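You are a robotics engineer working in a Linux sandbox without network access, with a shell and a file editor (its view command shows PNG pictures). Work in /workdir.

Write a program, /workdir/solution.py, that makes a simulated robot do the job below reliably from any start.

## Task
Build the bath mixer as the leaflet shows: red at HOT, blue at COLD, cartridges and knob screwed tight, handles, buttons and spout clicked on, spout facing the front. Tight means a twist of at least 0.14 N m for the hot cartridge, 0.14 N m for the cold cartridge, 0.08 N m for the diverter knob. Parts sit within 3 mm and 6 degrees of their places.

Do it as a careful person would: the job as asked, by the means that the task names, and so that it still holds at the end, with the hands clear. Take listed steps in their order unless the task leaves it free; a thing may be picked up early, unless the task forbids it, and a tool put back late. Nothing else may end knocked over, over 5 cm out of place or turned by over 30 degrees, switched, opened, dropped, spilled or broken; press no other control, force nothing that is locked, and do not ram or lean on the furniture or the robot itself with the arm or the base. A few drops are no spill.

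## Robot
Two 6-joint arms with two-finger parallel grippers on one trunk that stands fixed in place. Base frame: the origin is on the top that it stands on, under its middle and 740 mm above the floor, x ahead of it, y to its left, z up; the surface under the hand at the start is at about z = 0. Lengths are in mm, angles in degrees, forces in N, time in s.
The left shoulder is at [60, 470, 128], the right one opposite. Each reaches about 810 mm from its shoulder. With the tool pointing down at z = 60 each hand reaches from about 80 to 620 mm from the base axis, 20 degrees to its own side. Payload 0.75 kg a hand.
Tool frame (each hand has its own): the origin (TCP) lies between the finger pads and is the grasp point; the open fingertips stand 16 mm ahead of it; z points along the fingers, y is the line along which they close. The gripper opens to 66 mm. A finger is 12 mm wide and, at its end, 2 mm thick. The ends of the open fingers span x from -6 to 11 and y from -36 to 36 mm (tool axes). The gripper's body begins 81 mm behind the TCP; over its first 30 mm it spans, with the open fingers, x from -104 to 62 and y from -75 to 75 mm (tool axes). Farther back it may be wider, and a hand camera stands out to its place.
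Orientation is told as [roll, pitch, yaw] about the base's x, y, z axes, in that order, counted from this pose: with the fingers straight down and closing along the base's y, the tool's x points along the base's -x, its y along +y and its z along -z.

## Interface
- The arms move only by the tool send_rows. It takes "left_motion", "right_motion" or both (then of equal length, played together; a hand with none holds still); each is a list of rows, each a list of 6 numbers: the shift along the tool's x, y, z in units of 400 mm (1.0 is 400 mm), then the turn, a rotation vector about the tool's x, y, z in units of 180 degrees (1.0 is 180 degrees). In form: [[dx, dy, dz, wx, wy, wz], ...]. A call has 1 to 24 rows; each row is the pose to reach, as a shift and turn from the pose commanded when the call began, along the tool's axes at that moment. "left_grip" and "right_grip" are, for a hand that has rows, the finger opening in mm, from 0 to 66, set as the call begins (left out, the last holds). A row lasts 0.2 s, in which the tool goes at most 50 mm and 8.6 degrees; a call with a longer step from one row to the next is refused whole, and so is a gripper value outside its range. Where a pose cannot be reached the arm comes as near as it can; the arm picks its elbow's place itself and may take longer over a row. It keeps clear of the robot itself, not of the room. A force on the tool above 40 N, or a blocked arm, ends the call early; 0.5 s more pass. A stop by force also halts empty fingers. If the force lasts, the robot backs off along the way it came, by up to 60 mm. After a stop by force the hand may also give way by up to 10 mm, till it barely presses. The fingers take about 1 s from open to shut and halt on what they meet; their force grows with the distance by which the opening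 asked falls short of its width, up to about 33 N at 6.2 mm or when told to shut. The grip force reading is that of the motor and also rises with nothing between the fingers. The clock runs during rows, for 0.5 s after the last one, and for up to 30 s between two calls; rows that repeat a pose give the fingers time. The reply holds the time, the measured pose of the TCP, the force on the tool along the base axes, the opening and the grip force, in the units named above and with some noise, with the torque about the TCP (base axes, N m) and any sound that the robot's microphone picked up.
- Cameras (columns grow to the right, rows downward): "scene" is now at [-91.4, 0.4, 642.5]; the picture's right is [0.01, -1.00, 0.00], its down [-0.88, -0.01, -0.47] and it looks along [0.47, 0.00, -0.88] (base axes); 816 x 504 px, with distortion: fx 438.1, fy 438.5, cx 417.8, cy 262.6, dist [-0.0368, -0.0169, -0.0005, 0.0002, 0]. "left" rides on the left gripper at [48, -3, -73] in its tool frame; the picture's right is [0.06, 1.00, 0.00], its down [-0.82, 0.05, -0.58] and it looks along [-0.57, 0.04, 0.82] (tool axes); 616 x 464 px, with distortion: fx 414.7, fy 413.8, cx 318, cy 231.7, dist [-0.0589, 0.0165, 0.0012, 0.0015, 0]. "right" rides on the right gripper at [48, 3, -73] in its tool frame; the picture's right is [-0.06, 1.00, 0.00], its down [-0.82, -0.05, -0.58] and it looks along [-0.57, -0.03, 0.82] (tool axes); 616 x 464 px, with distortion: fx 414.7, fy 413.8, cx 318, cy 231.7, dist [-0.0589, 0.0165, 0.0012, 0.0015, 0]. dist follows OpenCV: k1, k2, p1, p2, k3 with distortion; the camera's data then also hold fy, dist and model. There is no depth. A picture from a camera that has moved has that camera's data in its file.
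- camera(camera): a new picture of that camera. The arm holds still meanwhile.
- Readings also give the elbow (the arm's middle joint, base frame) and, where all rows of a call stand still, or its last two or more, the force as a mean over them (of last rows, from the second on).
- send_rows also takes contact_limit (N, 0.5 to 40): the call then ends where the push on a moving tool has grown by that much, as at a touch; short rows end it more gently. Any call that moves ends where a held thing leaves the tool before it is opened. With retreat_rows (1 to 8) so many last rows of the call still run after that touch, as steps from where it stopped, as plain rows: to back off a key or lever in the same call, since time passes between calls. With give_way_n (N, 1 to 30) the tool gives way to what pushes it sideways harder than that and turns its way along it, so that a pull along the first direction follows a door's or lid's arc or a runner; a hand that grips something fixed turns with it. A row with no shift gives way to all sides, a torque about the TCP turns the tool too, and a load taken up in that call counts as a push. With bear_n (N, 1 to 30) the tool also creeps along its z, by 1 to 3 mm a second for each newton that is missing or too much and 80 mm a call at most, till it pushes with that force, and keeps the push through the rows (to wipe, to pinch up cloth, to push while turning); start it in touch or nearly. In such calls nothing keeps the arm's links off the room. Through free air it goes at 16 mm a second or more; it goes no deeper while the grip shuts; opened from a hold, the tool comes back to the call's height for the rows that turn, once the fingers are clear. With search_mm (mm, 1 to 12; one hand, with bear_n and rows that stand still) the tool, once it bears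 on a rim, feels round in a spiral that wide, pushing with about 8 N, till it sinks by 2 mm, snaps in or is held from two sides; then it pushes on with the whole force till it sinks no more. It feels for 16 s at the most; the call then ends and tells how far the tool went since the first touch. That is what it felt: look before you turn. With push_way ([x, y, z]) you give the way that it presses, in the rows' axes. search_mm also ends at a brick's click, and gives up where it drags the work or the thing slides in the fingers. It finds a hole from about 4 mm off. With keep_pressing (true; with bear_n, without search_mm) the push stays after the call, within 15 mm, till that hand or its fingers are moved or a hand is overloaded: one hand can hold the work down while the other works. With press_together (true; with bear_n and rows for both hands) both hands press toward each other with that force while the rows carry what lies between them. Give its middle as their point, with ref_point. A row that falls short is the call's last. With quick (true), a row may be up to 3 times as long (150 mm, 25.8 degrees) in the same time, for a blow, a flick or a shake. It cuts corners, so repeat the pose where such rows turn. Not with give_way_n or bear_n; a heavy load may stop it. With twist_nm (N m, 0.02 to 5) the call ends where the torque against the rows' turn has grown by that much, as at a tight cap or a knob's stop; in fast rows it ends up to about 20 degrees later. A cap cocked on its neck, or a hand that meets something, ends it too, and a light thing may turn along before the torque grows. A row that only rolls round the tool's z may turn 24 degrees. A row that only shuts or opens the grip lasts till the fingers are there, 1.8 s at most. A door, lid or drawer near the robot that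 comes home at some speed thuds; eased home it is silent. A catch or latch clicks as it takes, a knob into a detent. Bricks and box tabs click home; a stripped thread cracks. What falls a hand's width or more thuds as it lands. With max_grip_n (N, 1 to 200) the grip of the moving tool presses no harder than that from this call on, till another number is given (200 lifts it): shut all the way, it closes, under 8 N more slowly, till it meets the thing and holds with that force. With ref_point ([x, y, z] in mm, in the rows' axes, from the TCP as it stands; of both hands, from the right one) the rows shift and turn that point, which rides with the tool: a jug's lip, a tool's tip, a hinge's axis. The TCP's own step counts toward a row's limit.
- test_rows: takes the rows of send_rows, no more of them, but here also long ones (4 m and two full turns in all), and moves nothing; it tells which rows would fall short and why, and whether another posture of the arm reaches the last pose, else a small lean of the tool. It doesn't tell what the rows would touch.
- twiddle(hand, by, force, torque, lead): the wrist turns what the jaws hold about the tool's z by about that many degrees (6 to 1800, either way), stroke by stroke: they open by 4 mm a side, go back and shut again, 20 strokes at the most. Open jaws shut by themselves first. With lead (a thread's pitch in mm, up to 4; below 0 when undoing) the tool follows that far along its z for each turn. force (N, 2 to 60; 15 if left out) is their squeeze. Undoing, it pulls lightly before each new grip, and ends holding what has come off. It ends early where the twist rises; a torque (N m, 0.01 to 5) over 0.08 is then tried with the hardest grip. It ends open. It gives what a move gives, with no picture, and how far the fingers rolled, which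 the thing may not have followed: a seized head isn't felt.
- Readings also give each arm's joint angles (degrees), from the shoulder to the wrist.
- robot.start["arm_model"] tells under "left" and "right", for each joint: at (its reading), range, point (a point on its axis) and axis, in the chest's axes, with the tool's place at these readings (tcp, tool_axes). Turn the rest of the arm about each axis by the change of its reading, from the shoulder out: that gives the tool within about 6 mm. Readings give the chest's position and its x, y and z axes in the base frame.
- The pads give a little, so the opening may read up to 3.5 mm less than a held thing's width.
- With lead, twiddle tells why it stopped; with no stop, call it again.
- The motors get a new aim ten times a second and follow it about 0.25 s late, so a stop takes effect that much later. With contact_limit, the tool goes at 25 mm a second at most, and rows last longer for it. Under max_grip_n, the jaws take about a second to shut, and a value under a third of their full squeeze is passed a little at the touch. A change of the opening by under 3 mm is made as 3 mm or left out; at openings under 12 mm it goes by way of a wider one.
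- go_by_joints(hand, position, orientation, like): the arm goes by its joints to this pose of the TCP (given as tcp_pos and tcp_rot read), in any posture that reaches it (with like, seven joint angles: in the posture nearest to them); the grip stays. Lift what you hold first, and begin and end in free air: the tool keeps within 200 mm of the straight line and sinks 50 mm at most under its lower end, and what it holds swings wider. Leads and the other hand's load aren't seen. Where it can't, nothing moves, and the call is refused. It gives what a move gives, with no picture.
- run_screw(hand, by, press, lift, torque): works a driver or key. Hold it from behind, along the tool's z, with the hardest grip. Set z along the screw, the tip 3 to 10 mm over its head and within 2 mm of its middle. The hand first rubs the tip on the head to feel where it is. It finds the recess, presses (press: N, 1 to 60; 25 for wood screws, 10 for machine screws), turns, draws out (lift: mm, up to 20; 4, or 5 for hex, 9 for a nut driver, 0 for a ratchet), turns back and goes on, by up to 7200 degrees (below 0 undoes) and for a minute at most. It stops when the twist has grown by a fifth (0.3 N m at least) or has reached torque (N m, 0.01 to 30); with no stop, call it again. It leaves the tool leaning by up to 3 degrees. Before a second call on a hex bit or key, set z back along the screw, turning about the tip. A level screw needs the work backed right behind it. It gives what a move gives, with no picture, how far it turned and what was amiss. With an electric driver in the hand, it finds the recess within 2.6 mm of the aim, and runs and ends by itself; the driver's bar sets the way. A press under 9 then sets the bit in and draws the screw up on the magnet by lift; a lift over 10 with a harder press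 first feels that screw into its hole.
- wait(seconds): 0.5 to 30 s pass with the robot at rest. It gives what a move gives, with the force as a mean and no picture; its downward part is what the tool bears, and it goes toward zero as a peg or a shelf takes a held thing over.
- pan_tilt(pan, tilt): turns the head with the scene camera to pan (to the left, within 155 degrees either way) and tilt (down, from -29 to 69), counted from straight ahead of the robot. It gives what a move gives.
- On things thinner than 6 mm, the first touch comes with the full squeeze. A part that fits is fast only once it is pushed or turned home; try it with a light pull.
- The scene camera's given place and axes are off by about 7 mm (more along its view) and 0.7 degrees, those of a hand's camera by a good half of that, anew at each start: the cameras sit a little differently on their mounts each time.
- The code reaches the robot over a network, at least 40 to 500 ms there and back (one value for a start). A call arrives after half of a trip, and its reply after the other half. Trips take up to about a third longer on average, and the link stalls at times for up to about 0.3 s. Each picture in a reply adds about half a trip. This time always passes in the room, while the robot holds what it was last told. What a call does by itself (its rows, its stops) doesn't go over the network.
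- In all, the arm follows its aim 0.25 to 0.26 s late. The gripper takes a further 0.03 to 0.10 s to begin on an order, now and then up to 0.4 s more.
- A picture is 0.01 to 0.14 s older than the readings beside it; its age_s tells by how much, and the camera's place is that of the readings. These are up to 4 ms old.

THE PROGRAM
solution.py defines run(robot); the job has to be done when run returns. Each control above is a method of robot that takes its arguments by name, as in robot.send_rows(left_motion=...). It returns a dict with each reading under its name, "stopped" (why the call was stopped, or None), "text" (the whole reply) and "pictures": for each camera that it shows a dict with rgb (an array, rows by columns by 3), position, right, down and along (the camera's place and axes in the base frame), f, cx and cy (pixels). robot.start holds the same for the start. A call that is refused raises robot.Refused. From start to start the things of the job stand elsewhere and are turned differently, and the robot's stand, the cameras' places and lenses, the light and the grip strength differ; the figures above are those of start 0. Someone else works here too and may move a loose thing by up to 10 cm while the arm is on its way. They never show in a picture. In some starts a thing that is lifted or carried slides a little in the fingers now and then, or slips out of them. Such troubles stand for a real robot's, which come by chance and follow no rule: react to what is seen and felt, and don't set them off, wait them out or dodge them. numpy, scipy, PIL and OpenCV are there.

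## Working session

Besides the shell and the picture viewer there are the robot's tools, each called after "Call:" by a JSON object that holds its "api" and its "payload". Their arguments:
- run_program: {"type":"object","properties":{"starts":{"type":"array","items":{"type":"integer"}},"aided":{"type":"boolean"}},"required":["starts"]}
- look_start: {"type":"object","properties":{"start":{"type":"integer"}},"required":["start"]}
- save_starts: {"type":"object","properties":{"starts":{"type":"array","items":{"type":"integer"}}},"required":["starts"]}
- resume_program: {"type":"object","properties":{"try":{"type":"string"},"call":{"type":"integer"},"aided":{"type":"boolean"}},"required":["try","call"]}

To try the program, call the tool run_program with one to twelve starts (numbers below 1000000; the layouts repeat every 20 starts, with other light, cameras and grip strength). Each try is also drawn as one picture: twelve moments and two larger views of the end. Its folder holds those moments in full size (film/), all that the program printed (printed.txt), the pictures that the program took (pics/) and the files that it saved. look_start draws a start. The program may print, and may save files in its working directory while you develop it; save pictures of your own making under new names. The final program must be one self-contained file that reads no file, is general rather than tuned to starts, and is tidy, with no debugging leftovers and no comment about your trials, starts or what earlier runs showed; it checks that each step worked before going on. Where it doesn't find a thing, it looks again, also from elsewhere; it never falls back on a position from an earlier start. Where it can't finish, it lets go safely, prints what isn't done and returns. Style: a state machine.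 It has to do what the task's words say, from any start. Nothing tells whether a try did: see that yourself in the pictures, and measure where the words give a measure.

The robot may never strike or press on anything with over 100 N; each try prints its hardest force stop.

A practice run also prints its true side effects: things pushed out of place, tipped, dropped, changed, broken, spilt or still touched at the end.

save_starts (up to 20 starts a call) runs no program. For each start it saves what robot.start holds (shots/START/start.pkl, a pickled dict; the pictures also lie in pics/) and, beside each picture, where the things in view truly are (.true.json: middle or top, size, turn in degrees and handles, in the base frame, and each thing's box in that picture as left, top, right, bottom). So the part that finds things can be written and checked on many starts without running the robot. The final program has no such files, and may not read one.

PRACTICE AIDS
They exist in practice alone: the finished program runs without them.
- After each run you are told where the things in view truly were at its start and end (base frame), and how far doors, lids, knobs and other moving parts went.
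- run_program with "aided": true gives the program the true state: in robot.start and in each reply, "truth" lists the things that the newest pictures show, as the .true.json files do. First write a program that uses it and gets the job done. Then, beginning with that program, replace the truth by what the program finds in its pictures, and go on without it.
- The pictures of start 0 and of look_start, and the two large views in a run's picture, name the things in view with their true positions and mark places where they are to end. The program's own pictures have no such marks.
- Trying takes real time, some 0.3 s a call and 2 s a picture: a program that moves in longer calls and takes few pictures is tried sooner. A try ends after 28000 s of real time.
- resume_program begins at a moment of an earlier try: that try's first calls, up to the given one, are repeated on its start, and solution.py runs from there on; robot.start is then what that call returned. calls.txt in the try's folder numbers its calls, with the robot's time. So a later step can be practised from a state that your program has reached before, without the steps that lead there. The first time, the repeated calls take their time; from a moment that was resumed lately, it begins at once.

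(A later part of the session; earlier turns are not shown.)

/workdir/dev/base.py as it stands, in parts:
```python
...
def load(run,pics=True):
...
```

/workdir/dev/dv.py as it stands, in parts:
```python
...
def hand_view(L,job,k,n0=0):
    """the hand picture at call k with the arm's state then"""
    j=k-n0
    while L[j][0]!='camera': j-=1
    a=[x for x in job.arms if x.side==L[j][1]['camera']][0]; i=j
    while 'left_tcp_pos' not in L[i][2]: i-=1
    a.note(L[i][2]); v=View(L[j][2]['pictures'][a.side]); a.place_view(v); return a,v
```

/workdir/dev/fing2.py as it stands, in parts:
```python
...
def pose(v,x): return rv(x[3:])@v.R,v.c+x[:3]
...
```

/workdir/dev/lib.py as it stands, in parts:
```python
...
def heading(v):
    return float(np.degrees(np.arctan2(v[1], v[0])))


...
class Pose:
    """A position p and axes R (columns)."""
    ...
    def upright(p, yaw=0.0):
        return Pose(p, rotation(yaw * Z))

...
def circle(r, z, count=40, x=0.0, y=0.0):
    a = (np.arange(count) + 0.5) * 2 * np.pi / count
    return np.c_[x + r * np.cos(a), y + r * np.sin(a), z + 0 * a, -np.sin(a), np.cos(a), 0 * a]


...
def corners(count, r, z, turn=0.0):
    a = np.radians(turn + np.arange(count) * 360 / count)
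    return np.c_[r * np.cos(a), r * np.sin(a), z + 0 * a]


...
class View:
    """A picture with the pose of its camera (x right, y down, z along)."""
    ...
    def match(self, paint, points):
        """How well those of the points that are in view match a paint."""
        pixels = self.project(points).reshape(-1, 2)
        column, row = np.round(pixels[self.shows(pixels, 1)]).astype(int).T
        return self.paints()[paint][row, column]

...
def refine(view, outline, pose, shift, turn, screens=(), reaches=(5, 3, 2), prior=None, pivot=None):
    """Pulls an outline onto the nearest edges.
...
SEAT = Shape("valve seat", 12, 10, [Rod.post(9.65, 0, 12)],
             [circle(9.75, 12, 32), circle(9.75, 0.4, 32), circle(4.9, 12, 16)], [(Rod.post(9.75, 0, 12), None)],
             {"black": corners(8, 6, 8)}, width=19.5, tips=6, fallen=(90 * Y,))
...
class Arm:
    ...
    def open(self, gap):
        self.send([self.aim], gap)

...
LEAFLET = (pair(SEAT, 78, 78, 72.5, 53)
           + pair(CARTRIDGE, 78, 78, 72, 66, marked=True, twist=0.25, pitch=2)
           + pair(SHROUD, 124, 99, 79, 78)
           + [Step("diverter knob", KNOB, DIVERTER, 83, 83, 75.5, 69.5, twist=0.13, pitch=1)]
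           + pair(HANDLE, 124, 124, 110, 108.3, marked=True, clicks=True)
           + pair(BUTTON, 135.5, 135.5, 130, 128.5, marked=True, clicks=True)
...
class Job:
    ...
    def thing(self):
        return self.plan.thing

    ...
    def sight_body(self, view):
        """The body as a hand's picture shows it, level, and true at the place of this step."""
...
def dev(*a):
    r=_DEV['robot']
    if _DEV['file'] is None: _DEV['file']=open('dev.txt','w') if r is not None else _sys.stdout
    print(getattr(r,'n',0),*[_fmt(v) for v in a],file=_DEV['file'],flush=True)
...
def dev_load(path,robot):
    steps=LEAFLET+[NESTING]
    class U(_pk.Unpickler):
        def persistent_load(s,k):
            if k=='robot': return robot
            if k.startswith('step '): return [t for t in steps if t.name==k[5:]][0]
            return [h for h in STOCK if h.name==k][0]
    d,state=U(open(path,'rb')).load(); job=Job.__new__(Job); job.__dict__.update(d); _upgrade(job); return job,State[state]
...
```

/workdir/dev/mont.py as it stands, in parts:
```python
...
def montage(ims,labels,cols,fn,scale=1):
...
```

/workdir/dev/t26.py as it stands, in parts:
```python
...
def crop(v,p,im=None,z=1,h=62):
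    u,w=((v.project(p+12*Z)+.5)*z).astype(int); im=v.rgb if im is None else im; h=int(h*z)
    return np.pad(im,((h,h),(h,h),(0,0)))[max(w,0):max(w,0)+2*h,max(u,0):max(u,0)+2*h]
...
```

```bash
cd /workdir/dev; cat src/40_arm*; cat src/30_body*
```

```text
# ---------------------------------------------------------------- an arm with its gripper and camera

# Corners of the finger on the tool's +y side, from the plane that it closes to: the near and far
# end of the tip, the tip's outer corner, and one point each up its outer and its far edge.
FINGER = np.array([[8.3, 0.07, 16], [-1.47, -0.13, 15.6], [8.3, 1.7, 16], [14.45, 15.2, -15], [-23.6, 6.05, -45]])
OPEN = 66.0
TIPS = 16.0             # the fingertips are this far ahead of the TCP
HOVER = 11.0            # the hand looks last from this far over where it will touch
JOINT_LOW = np.array([-170, -95, 25, -100, 8, -171])
JOINT_HIGH = np.array([170, 66, 168, 100, 120, 171])

# The room that a hand takes: its fingers' cross sections (z, x from, x to, thickness) and its body.
FINGER_SECTIONS = np.array([[16, -2, 9, 2], [-15, -13, 15, 16], [-45, -24, 21, 27], [-81, -35, 28, 40]])
FINGER_SKIN = np.array([[x, y, z] for a, b in zip(FINGER_SECTIONS, FINGER_SECTIONS[1:])
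                        for z, low, high, thickness in np.linspace(a, b, 5)
                        for x in np.linspace(low, high, 4) for y in (0, thickness)])
HAND = [Box(Pose([0, 0, -96]), (40, 75, 15)), Box(Pose([-52, 0, -111]), (52, 34, 30)),
        Box(Pose([50, 0, -86]), (15, 24, 25)), Rod([0, 0, -111], [0, 0, -225], 42)]
HAND_SKIN = np.vstack([solid.skin(22) for solid in HAND])


def fingers(gap):
    return [(FINGER + [0, gap / 2, 0]) * [1, side, 1] for side in (1, -1)]


def finger_outline(gap):
    curves = []
    for near, far, outer, outer_up, far_up in fingers(gap):
        curves += [line(near, far, 10, 0.12), line(near, outer, 2, 0.35),
                   line(outer, outer_up, 24, 0.04), line(far, far_up, 24, 0.04)]
    return np.vstack(curves)


class Chain:
    """The arm's kinematics; joints are heading, shoulder, elbow, forearm roll, wrist, tool roll."""

    def __init__(self, model, chest):
        points = np.array(model["point"], float)
        upper = points[3] - points[1]
        self.shoulder = points[1] + np.round(chest)
        self.upper, self.fore = norm(upper), norm(points[5] - points[3])
        self.hand = norm(model["tcp"] - points[5])
        self.crook = angle_between(upper, Z) * np.sign(upper @ np.cross(model["axis"][1], Z)) - model["at"][1]

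    def forward(self, q):
        plane = rotation(q[0] * Z)
        upper, fore = plane @ rotation((q[1] + self.crook) * Y), plane @ rotation((q[1] + q[2]) * Y)
        R = fore @ rotation(q[3] * Z) @ rotation(q[4] * Y) @ rotation(q[5] * Z)
        return Pose(self.shoulder + self.upper * upper[:, 2] + self.fore * fore[:, 2] + self.hand * R[:, 2], R)

    def points(self, q):
        """The elbow, the wrist and the TCP."""
        elbow = self.shoulder + self.upper * rotation(q[0] * Z) @ rotation((q[1] + self.crook) * Y) @ Z
        return np.vstack([elbow, self.forward(q)([-self.hand * Z, 0 * Z])])

    def links(self, q):
        """The upper arm and the forearm."""
        elbow, wrist, _ = self.points(q)
        return [Rod(self.shoulder, elbow, 50), Rod(elbow, wrist, 38)]

    def levers(self, q):
        """For each joint, in m, the levers of weights at the elbow, the wrist and the TCP."""
        heights = self.points(q)[:, 2]
        return np.array([heights - self.points(q + step)[:, 2] for step in 0.1 * np.eye(6)]) / np.radians(100)

    def inverse(self, pose):
        """The joints for a pose, with the elbow up; out of reach, those of the stretched arm."""
        wrist = pose.p - self.hand * pose.R[:, 2] - self.shoulder
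        cosine = (wrist @ wrist - self.upper ** 2 - self.fore ** 2) / (2 * self.upper * self.fore)
        bend = np.arccos(np.clip(cosine, -1, 1))
        raised = np.arctan2(self.fore * np.sin(bend), self.upper + self.fore * np.cos(bend))
        shoulder = angle_between(wrist, Z) - np.degrees(raised) - self.crook
        elbow = np.degrees(bend) + self.crook
        rest = (rotation(heading(wrist) * Z) @ rotation((shoulder + elbow) * Y)).T @ pose.R
        return np.array([heading(wrist), shoulder, elbow, heading(rest[:, 2]),
                         angle_between(rest[:, 2], Z), heading([-rest[2, 0], rest[2, 1]])])


# What may be wrong in an arm's readings, and by about how much: the zeros of the joints, the place
# and lean of the shoulder, the place and lean of the camera on the hand.
ERRORS = np.array([0.9, 0.3, 0.3, 2.5, 2.5, 3.0, 8, 8, 1.5, 0.3, 0.3, 0.4, 0.2, 0.7, 0.25, 0.25])

# The soft joints: the arm's weights at the elbow, the wrist and the TCP in N, how far each joint
# gives to a N m, and how far it trails its command, by itself and as a share of its sag.
WEIGHTS = np.array([7.5, 5.3, 3.2])
GIVE = np.array([0.45, 0.19, 0.21, 0.6, 0.3, 0.5])
PLAY, LOADED_PLAY = np.array([0.1, 0.3, 0.2, 0.09, 0.13, 0.1]), 0.48
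LEVER = np.radians([450, 500, 380, 200, 200, 40])       # mm at the fingertips to a degree


class Arm:
    """One arm. Poses going in and out are true ones, as far as the calibration knows them."""

    def __init__(self, robot, side):
        self.robot, self.side = robot, side
        self.chain = Chain(robot.start["arm_model"][side], robot.start["chest position"])
        self.errors = np.zeros(len(ERRORS))
        self.sightings = []
        self.barred = []                # joints at which the arm would meet the robot's own body
        self.sounds = ""
        self.note(robot.start)
        self.sense = np.zeros(6)        # which way each joint went last
        self.aim = self.command(self.q)
        self.fit_mount(View(robot.start["pictures"][side]))

    def note(self, reply):
        self.reply = reply
        roll, pitch, yaw = reply[self.side + "_tcp_rot"]
        axes = rotation(yaw * Z) @ rotation(pitch * Y) @ rotation(roll * X) @ DOWN
        self.q = self.chain.inverse(Pose(reply[self.side + "_tcp_pos"], axes))
        self.gap = reply[self.side + "_finger_gap"]
        self.twist = reply[self.side + "_moment"][2]
        self.push = reply[self.side + "_wrist_force"][2]
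        self.sounds += "".join(line for line in reply.get("text", "").splitlines() if line.startswith("heard"))

    # ---- the camera and the calibration

    def fit_mount(self, view):
        """Finds the camera's place on the hand from the fingers in its picture."""
        view.pose = self.chain.forward(self.q).inv() @ view.pose
        guesses = nearer_and_farther(view, [Pose()], range(-11, 12, 2))
        tips = finger_outline(self.gap)
        guess = search(view, lambda eye: tips[tips[:, 2] > 0], guesses, 34)[0]
        fit = refine(view, lambda eye: tips, guess, (3, 3, 4), 0.25, reaches=(6, 3, 2), prior=Pose(),
                     pivot=view.eye)
        self.mount = fit.pose.inv() @ view.pose
        return fit

    def look(self):
        view = View(self.robot.camera(camera=self.side)["pictures"][self.side])
        self.place_view(view)
        return view

    def place_view(self, view):
        view.pose = self.mount
        covered = np.zeros((view.height, view.width), np.uint8)
        share = np.linspace(0, 1, 12)[:, None]
        for side, (near, far, outer, outer_up, far_up) in zip((1, -1), fingers(self.gap)):
            edge = view.project(np.vstack([far_up + (far - far_up) * share, near,
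                                           outer + (outer_up - outer) * share * 1.25]))
            beyond = view.width / 2 + side * view.width
            edge = np.vstack([edge, [beyond, edge[-1, 1]], [beyond, 2 * view.height],
                              [edge[0, 0], 2 * view.height]])
            cv2.fillPoly(covered, [np.round(edge).astype(np.int32)], 1)
        view.clear = cv2.dilate(covered, np.ones((9, 9), np.uint8)) == 0
        view.pose = self.tool @ self.camera(self.errors)

    def base(self, errors):
        return Pose(errors[6:9]).turned(rotation([*errors[9:11], 0]), self.chain.shoulder)

    def actual(self, q, errors=None):
        errors = self.errors if errors is None else errors
        return self.base(errors) @ self.chain.forward(q + errors[:6])

    def camera(self, errors):
        """The camera's pose on the tool."""
        return Pose(errors[11:14], rotation([*errors[14:16], 0])) @ self.mount

    def joints(self, pose):
        """The readings that the joints give when the tool truly is at the pose."""
        return self.chain.inverse(self.base(self.errors).inv() @ pose) - self.errors[:6]

    @property
    def tool(self):
        return self.actual(self.q)

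    def calibrate(self, fit, known):
        """Learns from a thing at a known pose, just fitted about its origin in a picture."""
        firmness = np.linalg.inv(np.linalg.inv(fit.information + 1e-6 * np.eye(6))
                                 + np.diag(np.repeat([0.5, 0.12], 3) ** 2))
        in_camera = (self.tool @ self.camera(self.errors)).inv() @ fit.pose
        self.sightings.append((self.q, in_camera, known, np.linalg.cholesky(firmness).T))

        def misses(scaled):
            out = [scaled]
            for q, seen, there, weight in self.sightings:
                pose = self.actual(q, scaled * ERRORS) @ self.camera(scaled * ERRORS) @ seen
                miss = weight @ np.r_[pose.p - there.p, rotation_vector(pose.R @ there.R.T)]
                out.append(miss / (1 + miss @ miss / 25) ** 0.25)
            return np.concatenate(out)

        self.errors = least_squares(misses, self.errors / ERRORS, max_nfev=8).x * ERRORS

    # ---- the room that it needs

    def allows(self, q):
        barred = any(np.all(np.abs(q - other) < [6, 4, 3, 10, 7, 20]) for other in self.barred)
        return bool(np.all((q > JOINT_LOW) & (q < JOINT_HIGH))) and not barred

    def reaches(self, pose):
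        return self.allows(self.joints(pose))

    def clears_body(self, pose):
        """Asks the robot whether the arm, if it has to fold up for this pose, keeps clear of its own shoulder."""
        q = self.joints(pose)
        if q[2] > 125 and "no clear posture" in self.robot.test_rows(**self.motion([q + [0, 0, 1, 0, 0, 0]]))["text"]:
            self.barred.append(q)
        return self.allows(q)

    def solids(self):
        both = Box(Pose([0, 0, -32]), (25, self.gap / 2 + 25, 48))
        return self.chain.links(self.q) + [solid.at(self.tool) for solid in HAND + [both]]

    def room(self, q, gap, solids, load=None):
        """The distance to each solid at these joints; the hand's body keeps a margin of its own."""
        tool = self.actual(q)
        finger = FINGER_SKIN + [0, gap / 2, 0]
        near = np.vstack([finger, finger * [1, -1, 1]] + ([] if load is None else [load]))
        far = np.vstack([tool(HAND_SKIN), self.chain.links(q)[1].skin(60)])
        return np.minimum(gaps(tool(near), solids), gaps(far, solids) - 6)

    # ---- moving

    def motion(self, aims):
        """The argument that commands the joints of aims, one row each."""
        start = self.chain.forward(self.aim).inv()
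        steps = [start @ self.chain.forward(q) for q in aims]
        return {self.side + "_motion": [np.r_[step.p / 400, rotation_vector(step.R) / 180].tolist() for step in steps]}

    def send(self, aims, grip=None, **options):
        """Tells whether the call ran to its end."""
        if grip is not None:
            options[self.side + "_grip"] = float(np.clip(grip, 0, OPEN))
        self.note(self.robot.send_rows(**self.motion(aims), **options))
        self.aim = self.q.copy() if self.reply["stopped"] else aims[-1]
        return not self.reply["stopped"]

    def rows(self, start, end, pace=44.0):
        """Aims that lead from start to end in steps that a row can make."""
        jump = self.chain.forward(start).inv() @ self.chain.forward(end)
        turn = np.abs(end - start)
        turns = turn[5] / 22 if turn[:5].max() < 1e-6 else max(norm(rotation_vector(jump.R)), turn.max()) / 7.5
        return list(np.linspace(start, end, int(max(norm(jump.p) / pace, turns)) + 2)[1:])

    def command(self, q, push=0.0):
        """The aim that brings the joints to q, against sag and play, and makes the tool push straight down."""
        sag = GIVE * (self.chain.levers(q) @ (WEIGHTS - [0, 0, push]))
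        return q - sag + self.sense * (PLAY + LOADED_PLAY * np.abs(sag))

    def lead(self, path, pace=44.0, push=0.0):
        """Runs the joints along a path, which begins about where they are. Tells whether they were not stopped."""
        aims = [self.aim]
        for last, q in zip(path, path[1:]):
            self.sense = np.where(np.abs(q - last) * LEVER > 0.15, np.sign(q - last), self.sense)
            aims += self.rows(aims[-1], self.command(q, push), pace)
        aims.append(aims[-1])
        return all(self.send(aims[k:k + 24]) for k in range(1, len(aims), 24))

    def follow(self, path, pace=44.0):
        """Leads through free air, where the end of the move tells what the command truly is."""
        free = self.lead([self.q, *path], pace)
        if free:
            self.aim = self.command(self.q)
        return free

    def straight(self, start, end, spacing=24.0):
        """The path of the joints on a straight line between two poses."""
        count = int(max(norm(end.p - start.p) / spacing, norm(rotation_vector(end.R @ start.R.T)) / 6)) + 1
        return [self.joints(start.toward(end, share)) for share in np.arange(1, count + 1) / count]

    def move(self, pose, spacing=24.0):
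        return self.follow(self.straight(self.tool, pose, spacing))

    def settle(self, pose, sideways=0.8, along=1.5, tries=6):
        """Moves to the pose and corrects till the fingertips are that near their place."""
        for _ in range(tries):
            miss = (pose.inv() @ self.tool)(TIPS * Z) - TIPS * Z
            if norm(miss[:2]) < sideways and abs(miss[2]) < along:
                break
            # The play of a joint that has to turn back is made up for only in part, so that it does not overshoot.
            self.sense = self.sense * np.where((self.joints(pose) - self.q) * LEVER * self.sense < -0.15, 0.6, 1)
            self.aim = self.command(self.q)
            self.move(pose, 10)

    def height(self, pose):
        return self.tool.p[2] - pose.p[2]

    def line_up(self, pose, touch):
        """Comes down in small steps till it is right over the pose, a little higher than touch."""
        if self.height(pose) > touch + HOVER + 6:
            self.move(pose.shifted((touch + HOVER + 2) * Z), 8)
        for _ in range(7):
            if norm((self.tool(TIPS * Z) - pose(TIPS * Z))[:2]) < 0.6 and self.height(pose) < touch + 8:
                break
            self.move(pose.shifted(max(self.height(pose) - 3, touch + 4) * Z), 3)
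        #D dev('lined up', self.tool.p - pose.p - touch * Z)

    def bear(self, pose, down, push):
        """Goes slowly down the plumb line of a pose, with about that push where it is in touch."""
        level = pose.shifted(self.height(pose) * Z)
        return self.lead([self.joints(level), self.joints(level.shifted(-down * Z))], 3.0, push)

    def lower(self, pose, touch=0.0, most=9.0):
        """Goes down to a pose, most gently about the height touch, or till it has to push more than most."""
        push = 0.0
        while (height := self.height(pose)) > 0.5 and push <= most:
            down = min(height + 1, 7 if height < touch - 4 else 4)
            if not self.bear(pose, down, push):
                break
            #D dev('lowered', self.tool.p - pose.p, push, self.push)
            if height - self.height(pose) < down / 3:
                push += 4.5

    def relax(self):
        """Takes the push out of the command, short of lifting."""
        self.sense = np.array([0, 0.6, 0.6, 0, 0, 0])
        self.lead([self.q, self.q])

    def seek(self, pose):
        """Pushes lightly, feeling round for a hole, and goes down in it to the height of the pose."""
        if self.send([self.aim] * 3, bear_n=10, search_mm=4, push_way=(-Z @ self.tool.R).tolist()):
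            # Only a stop takes back what the search has added to the command.
            self.send(self.rows(self.aim, self.joints(self.tool.shifted(-12 * Z)) - self.q + self.aim, 1.5),
                      contact_limit=0.5)
        #D dev_reply(self)
        self.lower(pose.shifted((self.tool.p - pose.p) * [1, 1, 0]), np.inf)

    def roll(self, by, **options):
        return self.send(self.rows(self.aim, self.aim + [0, 0, 0, 0, 0, by]), **options)

    def open(self, gap):
        self.send([self.aim], gap)

    def shut(self, force=200):
        self.send([self.aim], 0, max_grip_n=force)
        self.pause()

    def pause(self):
        self.send([self.aim] * 3)
# ---------------------------------------------------------------- the mixer body
# Its frame lies on the table under the middle of the plate, with x to the back and y to HOT.

PLATE = Box(Pose([0, 0, 11]), (72.5, 150, 11))
PLATE_TOP, PORT_TOP = 22.0, 78.0
PORTS = {"hot": (-12.5, 90.0), "hub": (-12.5, 0.0), "cold": (-12.5, -90.0)}
DIVERTER, DIVERTER_TOP, STUD_TOP = (42.5, 0.0), 69.0, 83.0
BODY_SOLIDS = [Rod.post(20.9, 22, PORT_TOP, *at) for at in PORTS.values()] + [
    Rod([-12.5, -90, 44], [-12.5, 90, 44], 13), Rod([-12.5, 0, 46], [42.5, 0, 46], 9),
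    Rod.post(12, 30, DIVERTER_TOP, *DIVERTER)]


def label_corners(side):
    return np.array([[-66.5, 68 * side, 22.2], [-48.5, 68 * side, 22.2],
                     [-48.5, 112.1 * side, 22.2], [-66.5, 112.1 * side, 22.2]])


def body_outline(eye):
    curves = [circle(12, DIVERTER_TOP, 24, *DIVERTER),
              flanks(Rod.post(2.9, 71, STUD_TOP - 1, *DIVERTER), eye, 4)]
    for name, at in PORTS.items():
        curves += [circle(20.8, PORT_TOP, 40, *at), circle(12, PORT_TOP, 24, *at)]
        if name != "hub":
            curves += [circle(27, 25.8, 40, *at), circle(21.15, 58, 48, *at), circle(21.15, 64, 48, *at),
                       polygon(label_corners(np.sign(at[1])), 7)]
    rounding = 3.3
    for out, along, far, long, count in ((X, Y, 72.5, 150, 28), (-X, Y, 72.5, 150, 28),
                                         (Y, X, 150, 72.5, 14), (-Y, X, 150, 72.5, 14)):
        if eye @ out < far - 10:
            middle = out * (far - rounding) + Z * (22 - rounding)
            edge = flanks(Rod(middle - along * long * 1.2, middle + along * long * 1.2, rounding), eye, count)
            curves.append(edge[edge[:, :3] @ out > far - rounding])
    bores = [circle(10.5, PORT_TOP - 1.5, 24, *at) for at in PORTS.values()]
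    return np.vstack([seen_past(np.vstack(curves), BODY_SOLIDS, eye)] + bores)


def fit_body(view, outline, body, doubt, screens=()):
    """Fits the body in a hand's picture; doubt is by how many degrees the hand may be off."""
    along = view.pose.R[:, 2]
    spread = np.linspace(-doubt, doubt, 2 * int(doubt / 2) + 1) if doubt >= 2 else [0]
    guesses = [body.turned(rotation(spin * along), view.eye).shifted(3 * depth * along)
               for spin in spread for depth in spread]
    fits = [refine(view, outline, guess, 3 * doubt, doubt, screens, (7, 5, 3, 2), body, view.eye)
            for guess in search(view, outline, guesses, 10 + 14 * doubt, screens, 2.0, 2)]
    best = max(fits, key=lambda fit: fit.support, default=Fit(body))
    return refine(view, outline, best.pose, 10 * doubt, 3 * doubt, screens, (2,), body)


def find_body(view, outline):
    """Finds the body in the head's picture, from a red patch that has a plate and a blue label beside it."""
    hot = label_corners(1).mean(0)
    cold = line(*label_corners(-1).reshape(2, 2, 3).mean(1), 5)[:, :3]
    plate = np.array([[x, y, 22] for x in (-35, 30, 60) for y in (-135, -45, 45, 135)])
    around = np.array([[x, y, 0] for x in (-92, 110) for y in (-130, -60, 60, 130)]
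                      + [[x, y, 0] for x in (-50, 50) for y in (-175, 175)])
    guesses = [Pose.upright(patch, yaw) @ Pose(-hot)
               for patch in view.on_level(view.patches("red"), hot[2]) for yaw in range(0, 360, 3)]
    signs = ((-1, "blue", cold), (1, "table", plate), (-1, "table", around))
    guesses.sort(key=lambda guess: sum(sign * np.sum(view.match(paint, guess(points))) / len(points)
                                       for sign, paint, points in signs))
    fits = [refine(view, outline, guess, (30, 30, 7), (0.5, 0.5, 5), view.screens, (4, 3, 2, 1.5))
            for guess in search(view, outline, guesses[:16], 16, view.screens, keep=3)]
    return max(fits, key=lambda fit: fit.support * fit.count, default=Fit(Pose()))
```

```bash
cd /workdir/dev; cat hv.py t26.py ed.py devhooks.py build.py; cat dv.py | head -80
```

```text
"""hv.py run call[,call..] [zoom] [crop]: hand pictures with the held/handled thing's outline as in the next checkpoint"""
from dv import *
import lib,glob,sys,os
lib._DEV['file']=open('/dev/null','w')
def ck_at(run,k,before=False):
    fs=sorted(glob.glob(run+'/ck/*.ck'),key=lambda f:(int(os.path.basename(f).split('_')[0]),os.path.getmtime(f)))
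    n=lambda f:int(os.path.basename(f).split('_')[0])
    return dev_load([f for f in fs if n(f)<k][-1] if before else [f for f in fs if n(f)>=k][0],None)[0]
def open_run(r):
    run=glob.glob('/workdir/runs/'+r+'*')[0]; return run,load(run),int(open(run+'/dev.txt').readline().split()[0])
if __name__=='__main__':
    run,L,n0=open_run(sys.argv[1]); ks=[int(k) for k in sys.argv[2].split(',')]; z=float(sys.argv[3]) if len(sys.argv)>3 else 1
    c=[int(int(v)*z) for v in sys.argv[4].split(',')] if len(sys.argv)>4 else [0,0,9999,9999]; ims=[]
    for k in ks:
        job=ck_at(run,k); a,v=hand_view(L,job,k,n0); pose=a.tool@job.held if job.held is not None else job.thing.pose
        v.rgb=((v.rgb/255.)**.75*255).astype(np.uint8)
        ims.append(draw(v,outline_at(v,job.thing.shape.outline,pose),z=z)[c[1]:c[3],c[0]:c[2]])
    montage(ims,ks,int(sys.argv[5]) if len(sys.argv)>5 else 2,'/workdir/pics/a.png',1)
from hv import *
def drops():
    for d in sorted(glob.glob('/workdir/runs/036_*')):
        for name,t,p,n,rgb,ep,eR,focal,centre,dist,clear in pickle.load(open(d+'/drops.pkl','rb')):
            v=View(dict(rgb=rgb,right=eR[:,0],down=eR[:,1],along=eR[:,2],position=ep,f=focal[0],fy=focal[1],cx=centre[0]+.5,cy=centre[1]+.5,dist=dist)); v.clear=clear
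            yield d.split('start')[1],[s for s in STOCK if s.name==name][0],t,p,n,v
def crop(v,p,im=None,z=1,h=62):
    u,w=((v.project(p+12*Z)+.5)*z).astype(int); im=v.rgb if im is None else im; h=int(h*z)
    return np.pad(im,((h,h),(h,h),(0,0)))[max(w,0):max(w,0)+2*h,max(u,0):max(u,0)+2*h]
if __name__=='__main__':
    ims=[];ks=[]
    for r,sh,t,p,n,v in sorted(drops(),key=lambda d:(d[1].name,d[2]['tilt'])):
        if t['tilt']==0 and sh is not COLLAR and sh is not SEAT: continue
        ims.append(crop(v,p,h=85)); ks.append('%s:%d %d'%(r,n,t['tilt']))
    montage(ims,ks,7,'/workdir/pics/a.png',1.35)
def sub(p,*pairs):
    p='/workdir/dev/src/'+p+('' if p.endswith('.py') else '.py'); s=open(p).read()
    for a,b in pairs:
        assert s.count(a)>=1,a
        s=s.replace(a,b)
    open(p,'w').write(s)
import pickle as _pk, os as _os, json as _json, sys as _sys
_DEV={'robot':None,'file':None}
def _fmt(v):
    if isinstance(v,(float,np.floating)): return '%.2f'%v if abs(v)<3 else '%.1f'%v
    if isinstance(v,(np.ndarray,list)): return '['+' '.join('%.1f'%x for x in np.ravel(v))+']'
    return str(v)
def dev(*a):
    r=_DEV['robot']
    if _DEV['file'] is None: _DEV['file']=open('dev.txt','w') if r is not None else _sys.stdout
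    print(getattr(r,'n',0),*[_fmt(v) for v in a],file=_DEV['file'],flush=True)
def dev_reply(arm):
    r=arm.reply; dev('reply t',r['time_s'],r[arm.side+'_wrist_force'],arm.gap,' | '.join(l[:110] for l in r['text'].split('\n') if not l.startswith(('left_','right_','time_s','chest','head')) and 'allow a turn' not in l))
def dev_table(job):
    dev('table',job.table.body.p,' '.join('%s%d(%.0f,%.0f%s)'%(t.shape.name.split()[-1][:3],100*t.score,*t.pose.p[:2],',T%.0f'%t.pose.tilt if t.pose.tilt>10 else '') for t in job.table.loose),'MISSING',*[s.name for s in STOCK if job.table.missing(s)])
def dev_plan(job):
    plan=job.plan; dev('plan',plan.arm.side,plan.step and plan.step.name,plan.cost,plan.thing.pose.p,plan.target.p,plan.arm.joints(plan.thing.pose@plan.grip).round(),plan.arm.joints(plan.target@plan.grip).round(),'lean',angle_between(plan.grip.R[:,2],-Z))
class _P(_pk.Pickler):
    def persistent_id(s,o):
        if o is _DEV['robot']: return 'robot'
        if isinstance(o,Shape): return o.name
        if isinstance(o,Step): return 'step '+o.name
def dev_state(job,state):
    r=_DEV['robot']
    if r is None: return state
    dev('--',state.name,job.step.name if job.step else '','t',max(a.reply['time_s'] for a in job.arms))
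    _os.makedirs('ck',exist_ok=True); _P(open('ck/%d_%s.ck'%(r.n,state.name),'wb')).dump((job.__dict__,state.name))
    return state
def dev_load(path,robot):
    steps=LEAFLET+[NESTING]
    class U(_pk.Unpickler):
        def persistent_load(s,k):
            if k=='robot': return robot
            if k.startswith('step '): return [t for t in steps if t.name==k[5:]][0]
            return [h for h in STOCK if h.name==k][0]
    d,state=U(open(path,'rb')).load(); job=Job.__new__(Job); job.__dict__.update(d); _upgrade(job); return job,State[state]
def dev_run(robot,resume=None,until=None):
    from base import Log
    robot=_DEV['robot']=Log(robot)
    if resume:
        job,state=dev_load(resume,robot); robot.n=int(_os.path.basename(resume).split('_')[0])
    else: job,state=Job(robot),State.SURVEY
    if until: job.steps=job.steps[until if isinstance(until,slice) else slice(until)]
    import builtins
    globals()['print']=lambda *a,**k:(builtins.print(*a,**k),None if k else dev('PRINT',*a))
    job.run(state)

def _upgrade(job):
    d=job.__dict__; d.pop('step',None); d.pop('thing',None); d.setdefault('fast',False)
    t=job.table.__dict__
    if 'carried' not in t:
        t.update(carried=[],refuted=[],spilt=False)
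        if job.plan: job.plan.step=job.step if job.plan.final else None
        if job.held is not None: job.table.loose.remove(job.thing); job.table.carried=[job.thing]
    if 'misses' not in d:
        d['misses']=0; d['placed']=False
    for a in job.arms: a.__dict__.setdefault('barred',[]); a.__dict__.setdefault('sounds',''); a.__dict__.setdefault('push',0)
    d.setdefault('seat',job.plan.target.p[2]-(job.plan.step.rest-job.plan.step.home) if job.plan and job.plan.step else 0.0); d.setdefault('frictions',[])
"""build.py            -> lib.py
build.py final      -> self-contained solution.py
build.py dev [checkpoint|-] [until] -> solution.py stub running lib with dev hooks
build.py eN.py      -> stub + experiment"""
import glob,sys,os,re
d=os.path.dirname(os.path.abspath(__file__))
src='\n\n'.join(open(f).read() for f in sorted(glob.glob(d+'/src/*.py')))
open(d+'/lib.py','w').write(src.replace('#D ','')+'\n\n'+open(d+'/devhooks.py').read())
head="import sys\nsys.path.insert(0,'/workdir/dev')\nfrom lib import *\n"
a=sys.argv[1:]+[None]*3
if a[0]=='final': open(d+'/../solution.py','w').write(re.sub(r'^ *#D .*\n','',src,flags=re.M))
elif a[0]=='dev':
    ck=None
    if a[1] and a[1]!='-': r,n=a[1].split(':'); ck=sorted(glob.glob(f'/workdir/runs/{r}*/ck/{n}*.ck'),key=os.path.getmtime)[0]; print(ck)
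    open(d+'/../solution.py','w').write(head+f"def run(robot): dev_run(robot,{ck!r},{a[2]})\n")
elif a[0]: open(d+'/../solution.py','w').write(head+open(d+'/'+a[0]).read())
from lib import *
import pickle, json, time
from base import load
from mont import montage
np.set_printoptions(suppress=True,linewidth=200,precision=2)
class Fake:
    def __init__(s,st): s.start=st
def replay(run):
    """yields (index, arm, view, tag, truth) with the arm's state at each hand picture"""
    L=load(run); st=L[0][2]; arms={h:Arm(Fake(st),h) for h in('left','right')}
    for i,(n,kw,r,tag) in enumerate(L):
        if 'left_tcp_pos' in r:
            for a in arms.values(): a.note(r)
        if n=='camera' and kw['camera']!='scene':
            a=arms[kw['camera']]; v=View(r['pictures'][a.side]); a.place_view(v)
            yield i,a,v,tag or {},r.get('truth')
def draw(v,curve,col=(0,255,0),z=1,im=None):
    if im is None: im=cv2.resize(v.rgb,None,fx=z,fy=z,interpolation=cv2.INTER_CUBIC)
    uv=v.project(curve[:,:3]); uv=uv[v.shows(uv,0)]
    for p in (uv+.5)*z-.5: cv2.circle(im,(int(p[0]*16),int(p[1]*16)),12,col,-1,cv2.LINE_AA,4)
    return im
def truth_of(i):
    return json.load(open(f'/workdir/shots/{i}/pics/000_scene.true.json'))
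def run_truth(run):
    out={}
    for n,kw,r,tag in load(run,False):
        for t in r.get('truth') or []:
            if not any(o['name']==t['name'] and norm(np.subtract(o['centre'],t['centre']))<15 for o in out.values()): out[len(out)]=t
    return list(out.values())
def true_body(run):
    p=find_body(View([r for n,kw,r,t in load(run) if 'scene' in (r.get('pictures') or {})][-1 if 0 else 0]['pictures']['scene'])).pose.p
    return Pose([round((p[0]-20)/50)*50+20,round(p[1]/50)*50,0])
def things(i):
    return json.load(open(f'/workdir/shots/{i}/pics/000_scene.true.json'))['things']
def scene(i):
    return View(pickle.load(open(f'/workdir/shots/{i}/start.pkl','rb'))['pictures']['scene'])
def ortho(v,origin,ex,ey,x0,x1,y0,y1,s=9,gamma=.8):
    xs=np.arange(x0*s,x1*s)/s; ys=np.arange(y1*s,y0*s,-1)/s
    P=origin+xs[None,:,None]*ex+ys[:,None,None]*ey
    im=cv2.remap(((v.rgb/255.)**gamma*255).astype(np.uint8),v.project(P).astype(np.float32),None,cv2.INTER_CUBIC)
    step=5 if s>5 else 10
    for x in range(x0,x1):
        for y in range(y0,y1):
            if x%step==0 and y%step==0: cv2.drawMarker(im,(int((x-x0)*s),int((y1-y)*s)),(0,0,255) if x%(2*step) or y%(2*step) else (255,0,255),cv2.MARKER_CROSS,5)
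            if x==x0 and y%(2*step)==0: cv2.putText(im,str(y),(0,int((y1-y)*s)+4),0,.4,(0,0,0))
            if y==y0 and x%(2*step)==0: cv2.putText(im,str(x),(int((x-x0)*s)-6,im.shape[0]-2),0,.4,(0,0,0))
    return im
def hand_view(L,job,k,n0=0):
    """the hand picture at call k with the arm's state then"""
    j=k-n0
    while L[j][0]!='camera': j-=1
    a=[x for x in job.arms if x.side==L[j][1]['camera']][0]; i=j
    while 'left_tcp_pos' not in L[i][2]: i-=1
    a.note(L[i][2]); v=View(L[j][2]['pictures'][a.side]); a.place_view(v); return a,v
```

```bash
cd /workdir/dev; python3 build.py; cat > t28.py <<'E'
from hv import *
import sys
out=[]
for run in sorted(glob.glob('/workdir/runs/03[25]_*')+glob.glob('/workdir/runs/028_*')):
    try: L=load(run); n0=int(open(run+'/dev.txt').readline().split()[0])
    except Exception as e: print(run,e); continue
    for f in sorted(glob.glob(run+'/ck/*_CHECK.ck'),key=lambda f:int(os.path.basename(f).split('_')[0])):
        job,_=dev_load(f,None)
        if job.step is None or job.step.shape is not SEAT: continue
        k=int(os.path.basename(f).split('_')[0])+1
        while L[k-n0][0]!='camera': k+=1
        a,v=hand_view(L,job,k,n0); v.screens=job.thing.solids
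        try: body=job.sight_body(v)
        except Exception as e: print(run,k,'no body'); continue
        home=Pose.upright(body([*job.step.at,job.step.home]),0)
        v._paints=None; v._energy={}
        out.append((run[-11:],k,v.rgb,v.pose.p,v.pose.R,v.focal,v.centre,v.dist,v.clear,home.p,body.p,body.R,job.step.name))
pickle.dump(out,open('seats.pkl','wb')); print(len(out))
E
time python3 t28.py
cat > t29.py <<'E'
from hv import *
def seats():
    for r,k,rgb,ep,eR,focal,centre,dist,clear,hp,bp,bR,name in pickle.load(open('seats.pkl','rb')):
        v=View(dict(rgb=rgb,right=eR[:,0],down=eR[:,1],along=eR[:,2],position=ep,f=focal[0],fy=focal[1],cx=centre[0]+.5,cy=centre[1]+.5,dist=dist)); v.clear=clear
        yield r,k,v,Pose(hp),Pose(bp,bR),[s for s in LEAFLET if s.name==name][0]
if __name__=='__main__':
    from t26 import crop
    ims=[];ks=[]
    for r,k,v,home,body,step in seats():
        im=((v.rgb/255.)**.7*255).astype(np.uint8)
        ims.append(crop(v,home.p+13*Z,im,h=68)); ks.append(r[1:3]+'_'+r[-2:]+':%d'%k)
    montage(ims,ks,11,'/workdir/pics/a.png',1.0)
E
python3 t29.py
```

```text
64
real	0m25.341s
user	0m24.224s
sys	0m1.118s
```

View /workdir/pics/a.png

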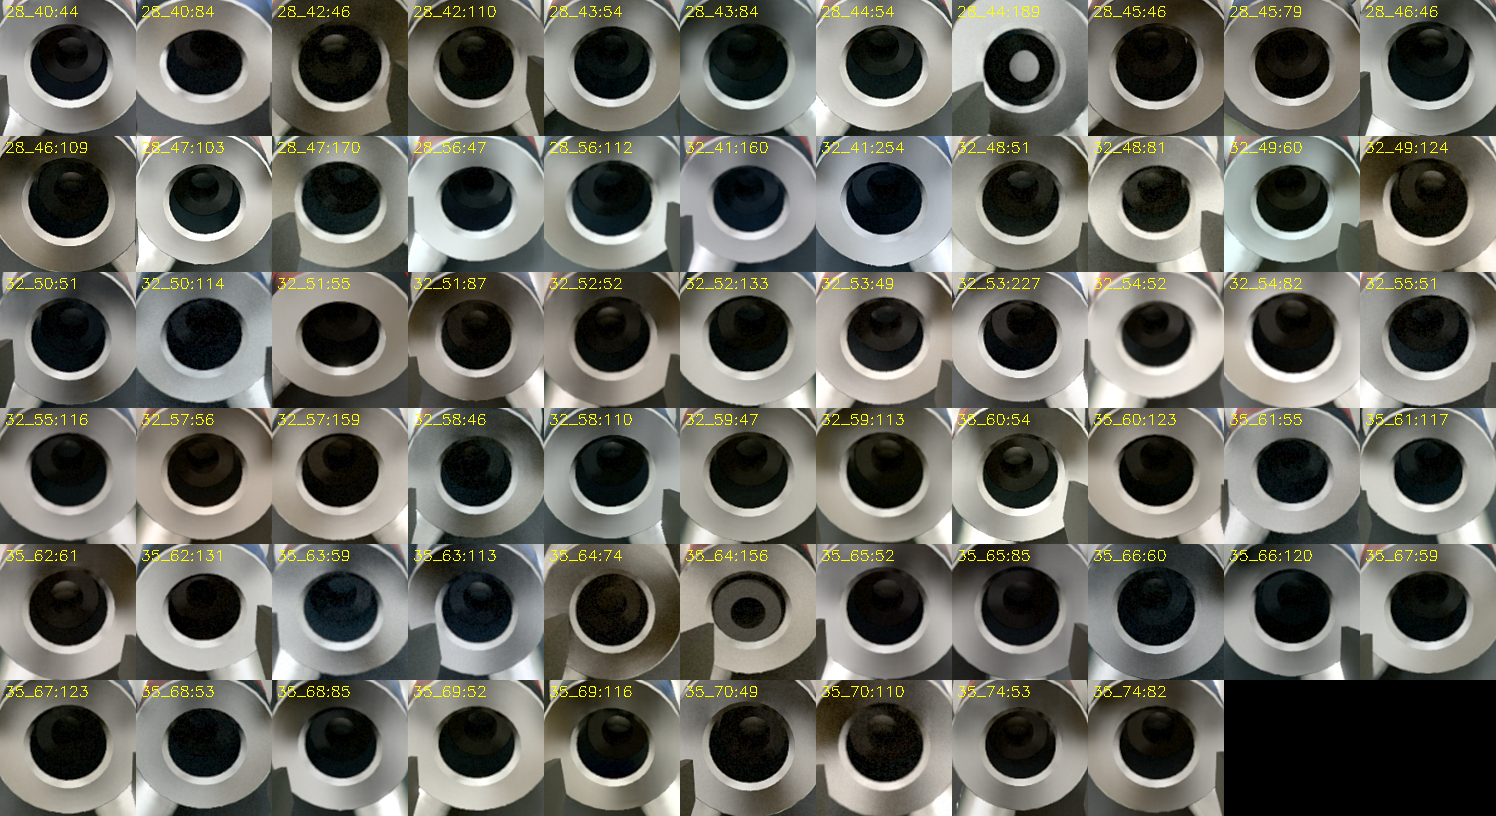

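```bash
cd /workdir/dev; cat > t30.py <<'E'
from t29 import *
for r,k,v,home,body,step in seats():
    def feat(p):
        top=Pose.upright(p,heading(p-v.eye))
        f=refine(v,lambda eye:circle(10.5,-1.5),top,0.4,0.1,reaches=(3,2))
        f2=refine(v,lambda eye:circle(10.5,-1.5)[np.r_[0:8,32:40]],f.pose,0.1,0.1,reaches=(2,))
        m=[v.match('black',top(corners(12,rr,-2))) for rr in (6,8.5)]
        return '%.2f %.2f n%d blk %.2f %.2f rim %.1f'%(f.support,f2.support,f.count,*[x.mean() if len(x) else -1 for x in m],np.sum(v.match('black',top(corners(24,13.5,0,-60)[:9]))))
    print(r,k,feat(home((78-53)*Z)),' | hub',feat(body([-12.5,0,78])))
E
python3 t30.py; grep -n "^18[0-9] \|^19[0-9] " /workdir/runs/028_start44/dev.txt
```

```text
028_start40 44 0.85 1.00 n40 blk 1.00 1.00 rim 0.4  | hub 0.00 0.00 n0 blk -1.00 -1.00 rim 0.0
028_start40 84 0.65 1.00 n40 blk 1.00 1.00 rim 0.0  | hub 0.00 0.00 n0 blk -1.00 -1.00 rim 0.0
028_start42 46 0.82 1.00 n40 blk 1.00 1.00 rim 2.1  | hub 0.00 0.00 n0 blk -1.00 -1.00 rim 0.0
028_start42 110 0.78 1.00 n40 blk 1.00 1.00 rim 0.2  | hub 0.00 0.00 n0 blk -1.00 -1.00 rim 0.0
028_start43 54 0.82 1.00 n40 blk 1.00 1.00 rim 0.0  | hub 0.00 0.00 n0 blk -1.00 -1.00 rim 0.0
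028_start43 84 0.72 1.00 n40 blk 1.00 1.00 rim 0.2  | hub 0.00 0.00 n0 blk -1.00 -1.00 rim 0.0
028_start44 54 0.82 1.00 n40 blk 1.00 1.00 rim 0.0  | hub 0.88 0.00 n8 blk -1.00 1.00 rim 0.0
028_start44 189 1.00 1.00 n38 blk 1.00 1.00 rim 2.0  | hub 0.68 0.80 n25 blk 0.17 0.31 rim 0.0
028_start45 46 0.82 1.00 n40 blk 1.00 1.00 rim 0.3  | hub 0.00 0.00 n0 blk -1.00 -1.00 rim 0.0
028_start45 79 0.75 1.00 n40 blk 1.00 1.00 rim 0.0  | hub 0.00 0.00 n0 blk -1.00 -1.00 rim 0.0
028_start46 46 0.78 1.00 n40 blk 1.00 0.99 rim 0.0  | hub 0.88 0.90 n24 blk 0.37 0.68 rim 0.0
028_start46 109 0.72 1.00 n40 blk 1.00 1.00 rim 0.5  | hub 0.00 0.00 n0 blk -1.00 -1.00 rim 0.0
028_start47 103 0.90 1.00 n40 blk 1.00 1.00 rim 0.0  | hub 0.00 0.00 n0 blk -1.00 -1.00 rim 0.0
028_start47 170 0.72 1.00 n40 blk 1.00 1.00 rim 0.0  | hub 0.00 0.00 n0 blk -1.00 -1.00 rim 0.0
028_start56 47 0.70 1.00 n40 blk 1.00 1.00 rim 0.0  | hub 0.00 0.00 n0 blk -1.00 -1.00 rim 0.0
028_start56 112 0.78 1.00 n40 blk 1.00 1.00 rim 0.0  | hub 0.00 0.00 n0 blk -1.00 -1.00 rim 0.0
032_start41 160 0.65 1.00 n40 blk 1.00 1.00 rim 0.0  | hub 0.86 0.78 n22 blk 0.40 0.50 rim 0.0
032_start41 254 0.90 1.00 n40 blk 1.00 1.00 rim 0.0  | hub 0.86 0.00 n14 blk 0.65 1.00 rim 0.0
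032_start48 51 0.90 1.00 n40 blk 1.00 1.00 rim 0.0  | hub 0.83 0.90 n24 blk 0.14 0.49 rim 0.0
032_start48 81 0.85 1.00 n40 blk 1.00 1.00 rim 0.0  | hub 0.86 0.83 n28 blk 0.06 0.37 rim 0.0
032_start49 60 0.82 1.00 n40 blk 1.00 1.00 rim 0.0  | hub 0.90 0.88 n20 blk 0.28 0.50 rim 0.0
032_start49 124 0.88 1.00 n40 blk 1.00 1.00 rim 0.0  | hub 0.81 0.91 n26 blk 0.25 0.42 rim 0.0
032_start50 51 0.78 1.00 n40 blk 1.00 1.00 rim 1.8  | hub 0.00 0.00 n0 blk -1.00 -1.00 rim 0.0
032_start50 114 0.72 1.00 n40 blk 1.00 1.00 rim 0.0  | hub 0.88 0.00 n16 blk 0.68 0.71 rim 0.0
032_start51 55 0.62 1.00 n40 blk 1.00 1.00 rim 0.0  | hub 0.00 0.00 n0 blk -1.00 -1.00 rim 0.0
032_start51 87 0.75 1.00 n40 blk 1.00 1.00 rim 0.4  | hub 0.62 0.00 n8 blk -1.00 1.00 rim 0.0
032_start52 52 0.85 1.00 n40 blk 1.00 1.00 rim 0.0  | hub 0.88 1.00 n40 blk 0.24 0.48 rim 0.0
032_start52 133 0.82 1.00 n40 blk 1.00 1.00 rim 0.0  | hub 0.85 1.00 n39 blk 0.70 0.80 rim 0.0
032_start53 49 0.80 1.00 n40 blk 1.00 1.00 rim 0.0  | hub 0.92 1.00 n24 blk 0.36 0.63 rim 0.0
032_start53 227 0.85 1.00 n40 blk 1.00 1.00 rim 0.0  | hub 0.93 0.00 n14 blk 0.81 1.00 rim 0.0
032_start54 52 0.72 1.00 n40 blk 1.00 1.00 rim 0.0  | hub 0.93 1.00 n40 blk 0.15 0.50 rim 0.0
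032_start54 82 0.82 1.00 n40 blk 1.00 1.00 rim 0.0  | hub 0.00 0.00 n0 blk -1.00 -1.00 rim 0.0
032_start55 51 0.85 1.00 n40 blk 1.00 1.00 rim 0.0  | hub 0.96 1.00 n27 blk 0.60 0.61 rim 0.0
032_start55 116 0.80 1.00 n40 blk 1.00 1.00 rim 0.0  | hub 0.92 1.00 n25 blk 0.42 0.68 rim 0.0
032_start57 56 0.82 1.00 n40 blk 1.00 1.00 rim 0.0  | hub 0.90 0.92 n29 blk 0.41 0.64 rim 0.0
032_start57 159 0.85 1.00 n40 blk 1.00 1.00 rim 0.0  | hub 0.00 0.00 n0 blk -1.00 -1.00 rim 0.0
032_start58 46 0.80 1.00 n40 blk 1.00 1.00 rim 1.3  | hub 0.00 0.00 n0 blk -1.00 -1.00 rim 0.0
032_start58 110 0.80 1.00 n40 blk 1.00 1.00 rim 0.1  | hub 0.92 0.00 n12 blk -1.00 1.00 rim 0.0
032_start59 47 0.85 1.00 n40 blk 1.00 1.00 rim 0.0  | hub 0.93 1.00 n40 blk 0.83 0.83 rim 0.0
032_start59 113 0.75 1.00 n40 blk 1.00 1.00 rim 0.0  | hub 0.79 0.00 n14 blk 0.63 1.00 rim 0.0
035_start60 54 0.93 1.00 n40 blk 1.00 1.00 rim 0.0  | hub 0.95 1.00 n40 blk 0.23 0.49 rim 0.0
035_start60 123 0.85 1.00 n40 blk 1.00 1.00 rim 0.0  | hub 0.89 0.00 n18 blk 0.20 0.69 rim 0.0
035_start61 55 0.68 1.00 n40 blk 1.00 1.00 rim 0.0  | hub 0.88 0.00 n17 blk 0.32 0.62 rim 0.0
035_start61 117 0.70 1.00 n40 blk 1.00 1.00 rim 0.0  | hub 0.85 0.94 n40 blk 0.17 0.52 rim 0.0
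035_start62 61 0.90 1.00 n40 blk 1.00 1.00 rim 0.0  | hub 0.88 1.00 n40 blk 0.30 0.53 rim 0.0
035_start62 131 0.82 1.00 n40 blk 1.00 1.00 rim 0.0  | hub 0.94 1.00 n35 blk 0.63 0.70 rim 0.0
035_start63 59 0.80 1.00 n40 blk 1.00 1.00 rim 0.3  | hub 0.81 0.00 n16 blk 0.56 0.61 rim 0.0
035_start63 113 0.78 1.00 n40 blk 1.00 1.00 rim 0.0  | hub 0.78 0.81 n40 blk 0.21 0.37 rim 0.0
035_start64 74 1.00 1.00 n40 blk 1.00 1.00 rim 4.6  | hub 0.00 0.00 n0 blk -1.00 -1.00 rim 0.0
035_start64 156 0.87 1.00 n38 blk 0.63 0.62 rim 0.0  | hub 0.00 0.00 n0 blk -1.00 -1.00 rim 0.0
035_start65 52 0.95 1.00 n40 blk 1.00 1.00 rim 0.0  | hub 0.75 0.90 n24 blk 0.15 0.51 rim 0.0
035_start65 85 0.82 1.00 n40 blk 1.00 1.00 rim 0.0  | hub 0.90 1.00 n40 blk 0.86 0.90 rim 0.0
035_start66 60 0.80 1.00 n40 blk 1.00 1.00 rim 0.0  | hub 0.88 0.93 n33 blk 0.24 0.43 rim 0.0
035_start66 120 0.78 1.00 n40 blk 1.00 1.00 rim 0.0  | hub 0.91 1.00 n23 blk 0.28 0.51 rim 0.0
035_start67 59 0.72 1.00 n40 blk 1.00 1.00 rim 0.0  | hub 0.00 0.00 n0 blk -1.00 -1.00 rim 0.0
035_start67 123 0.70 1.00 n40 blk 1.00 1.00 rim 0.0  | hub 0.86 0.00 n14 blk 1.00 1.00 rim 0.0
035_start68 53 0.62 1.00 n40 blk 1.00 1.00 rim 0.0  | hub 0.85 0.88 n20 blk 0.55 0.80 rim 0.0
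035_start68 85 0.75 1.00 n40 blk 1.00 1.00 rim 0.0  | hub 0.78 0.94 n40 blk 0.31 0.52 rim 0.0
035_start69 52 0.82 1.00 n40 blk 1.00 1.00 rim 0.0  | hub 0.80 0.00 n10 blk -1.00 1.00 rim 0.0
035_start69 116 0.75 1.00 n40 blk 1.00 0.99 rim 0.0  | hub 0.85 1.00 n20 blk 0.37 0.66 rim 0.0
035_start70 49 0.82 1.00 n40 blk 1.00 1.00 rim 1.1  | hub 0.00 0.00 n0 blk -1.00 -1.00 rim 0.0
035_start70 110 0.85 1.00 n40 blk 1.00 1.00 rim 0.0  | hub 0.84 0.82 n25 blk 0.29 0.49 rim 0.0
035_start74 53 0.90 1.00 n40 blk 1.00 1.00 rim 0.0  | hub 0.82 0.94 n40 blk 0.09 0.34 rim 0.0
035_start74 82 0.82 1.00 n40 blk 1.00 1.00 rim 0.1  | hub 0.00 0.00 n0 blk -1.00 -1.00 rim 0.0
151:180 lined up [-1.7 -0.2 1.5]
152:181 lowered [-0.6 0.4 2.9] 4.4 3.7
153:182 lowered [-0.5 0.4 2.9] 8.8 10.0
154:183 lowered [-0.6 0.5 0.9] 9.0 17.2
155:184 lowered [-0.6 0.6 0.9] 11.0 17.3
156:185 held [6.1 -0.1 -5.5] [-0.0 2.1 -0.1] 0.48 0.50 0.48 0.00 17.8
157:185 held [6.1 -0.1 -6.2] [0.0 1.2 0.2] 0.40 0.50 0.40 0.00 17.8
158:185 body [-1.1 -0.5 -0.2] 0.02 0.94 96
159:185 inserted [0.5 1.2 1.8] 
160:185 -- CHECK cold valve seat t 340.5
161:189 body [0.1 0.0 -0.4] -0.05 0.84 197
162:189 check [0.0 0.0 0.0] 0.05 0.00 0.00 0.00 False
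163:189 PRINT cold valve seat: mounted
164:189 -- CHOOSE hot cartridge t 344.7
165:189 plan left hot cartridge 1.09 [436.1 348.1 6.1] [359.9 45.5 72.0] [-16.0 15.0 106.0 -7.0 58.0 -19.0] [-53.0 35.0 61.0 -7.0 84.0 -24.0] lean 0.00
166:189 -- APPROACH hot cartridge t 344.7
167:195 seen [-5.5 0.3 -0.3] -3.6 0.82 0.82 0.35
168:195 plan left hot cartridge 1.06 [430.6 348.4 5.9] [359.9 45.5 72.0] [-16.0 14.0 108.0 -7.0 58.0 -16.0] [-53.0 35.0 61.0 -7.0 84.0 -24.0] lean 0.00
169:195 -- GRASP hot cartridge t 362.0
170:197 seen [-0.2 -0.1 0.1] 0.12 0.80 0.80 0.27
171:199 at grasp [0.3 -0.2 0.8]
```

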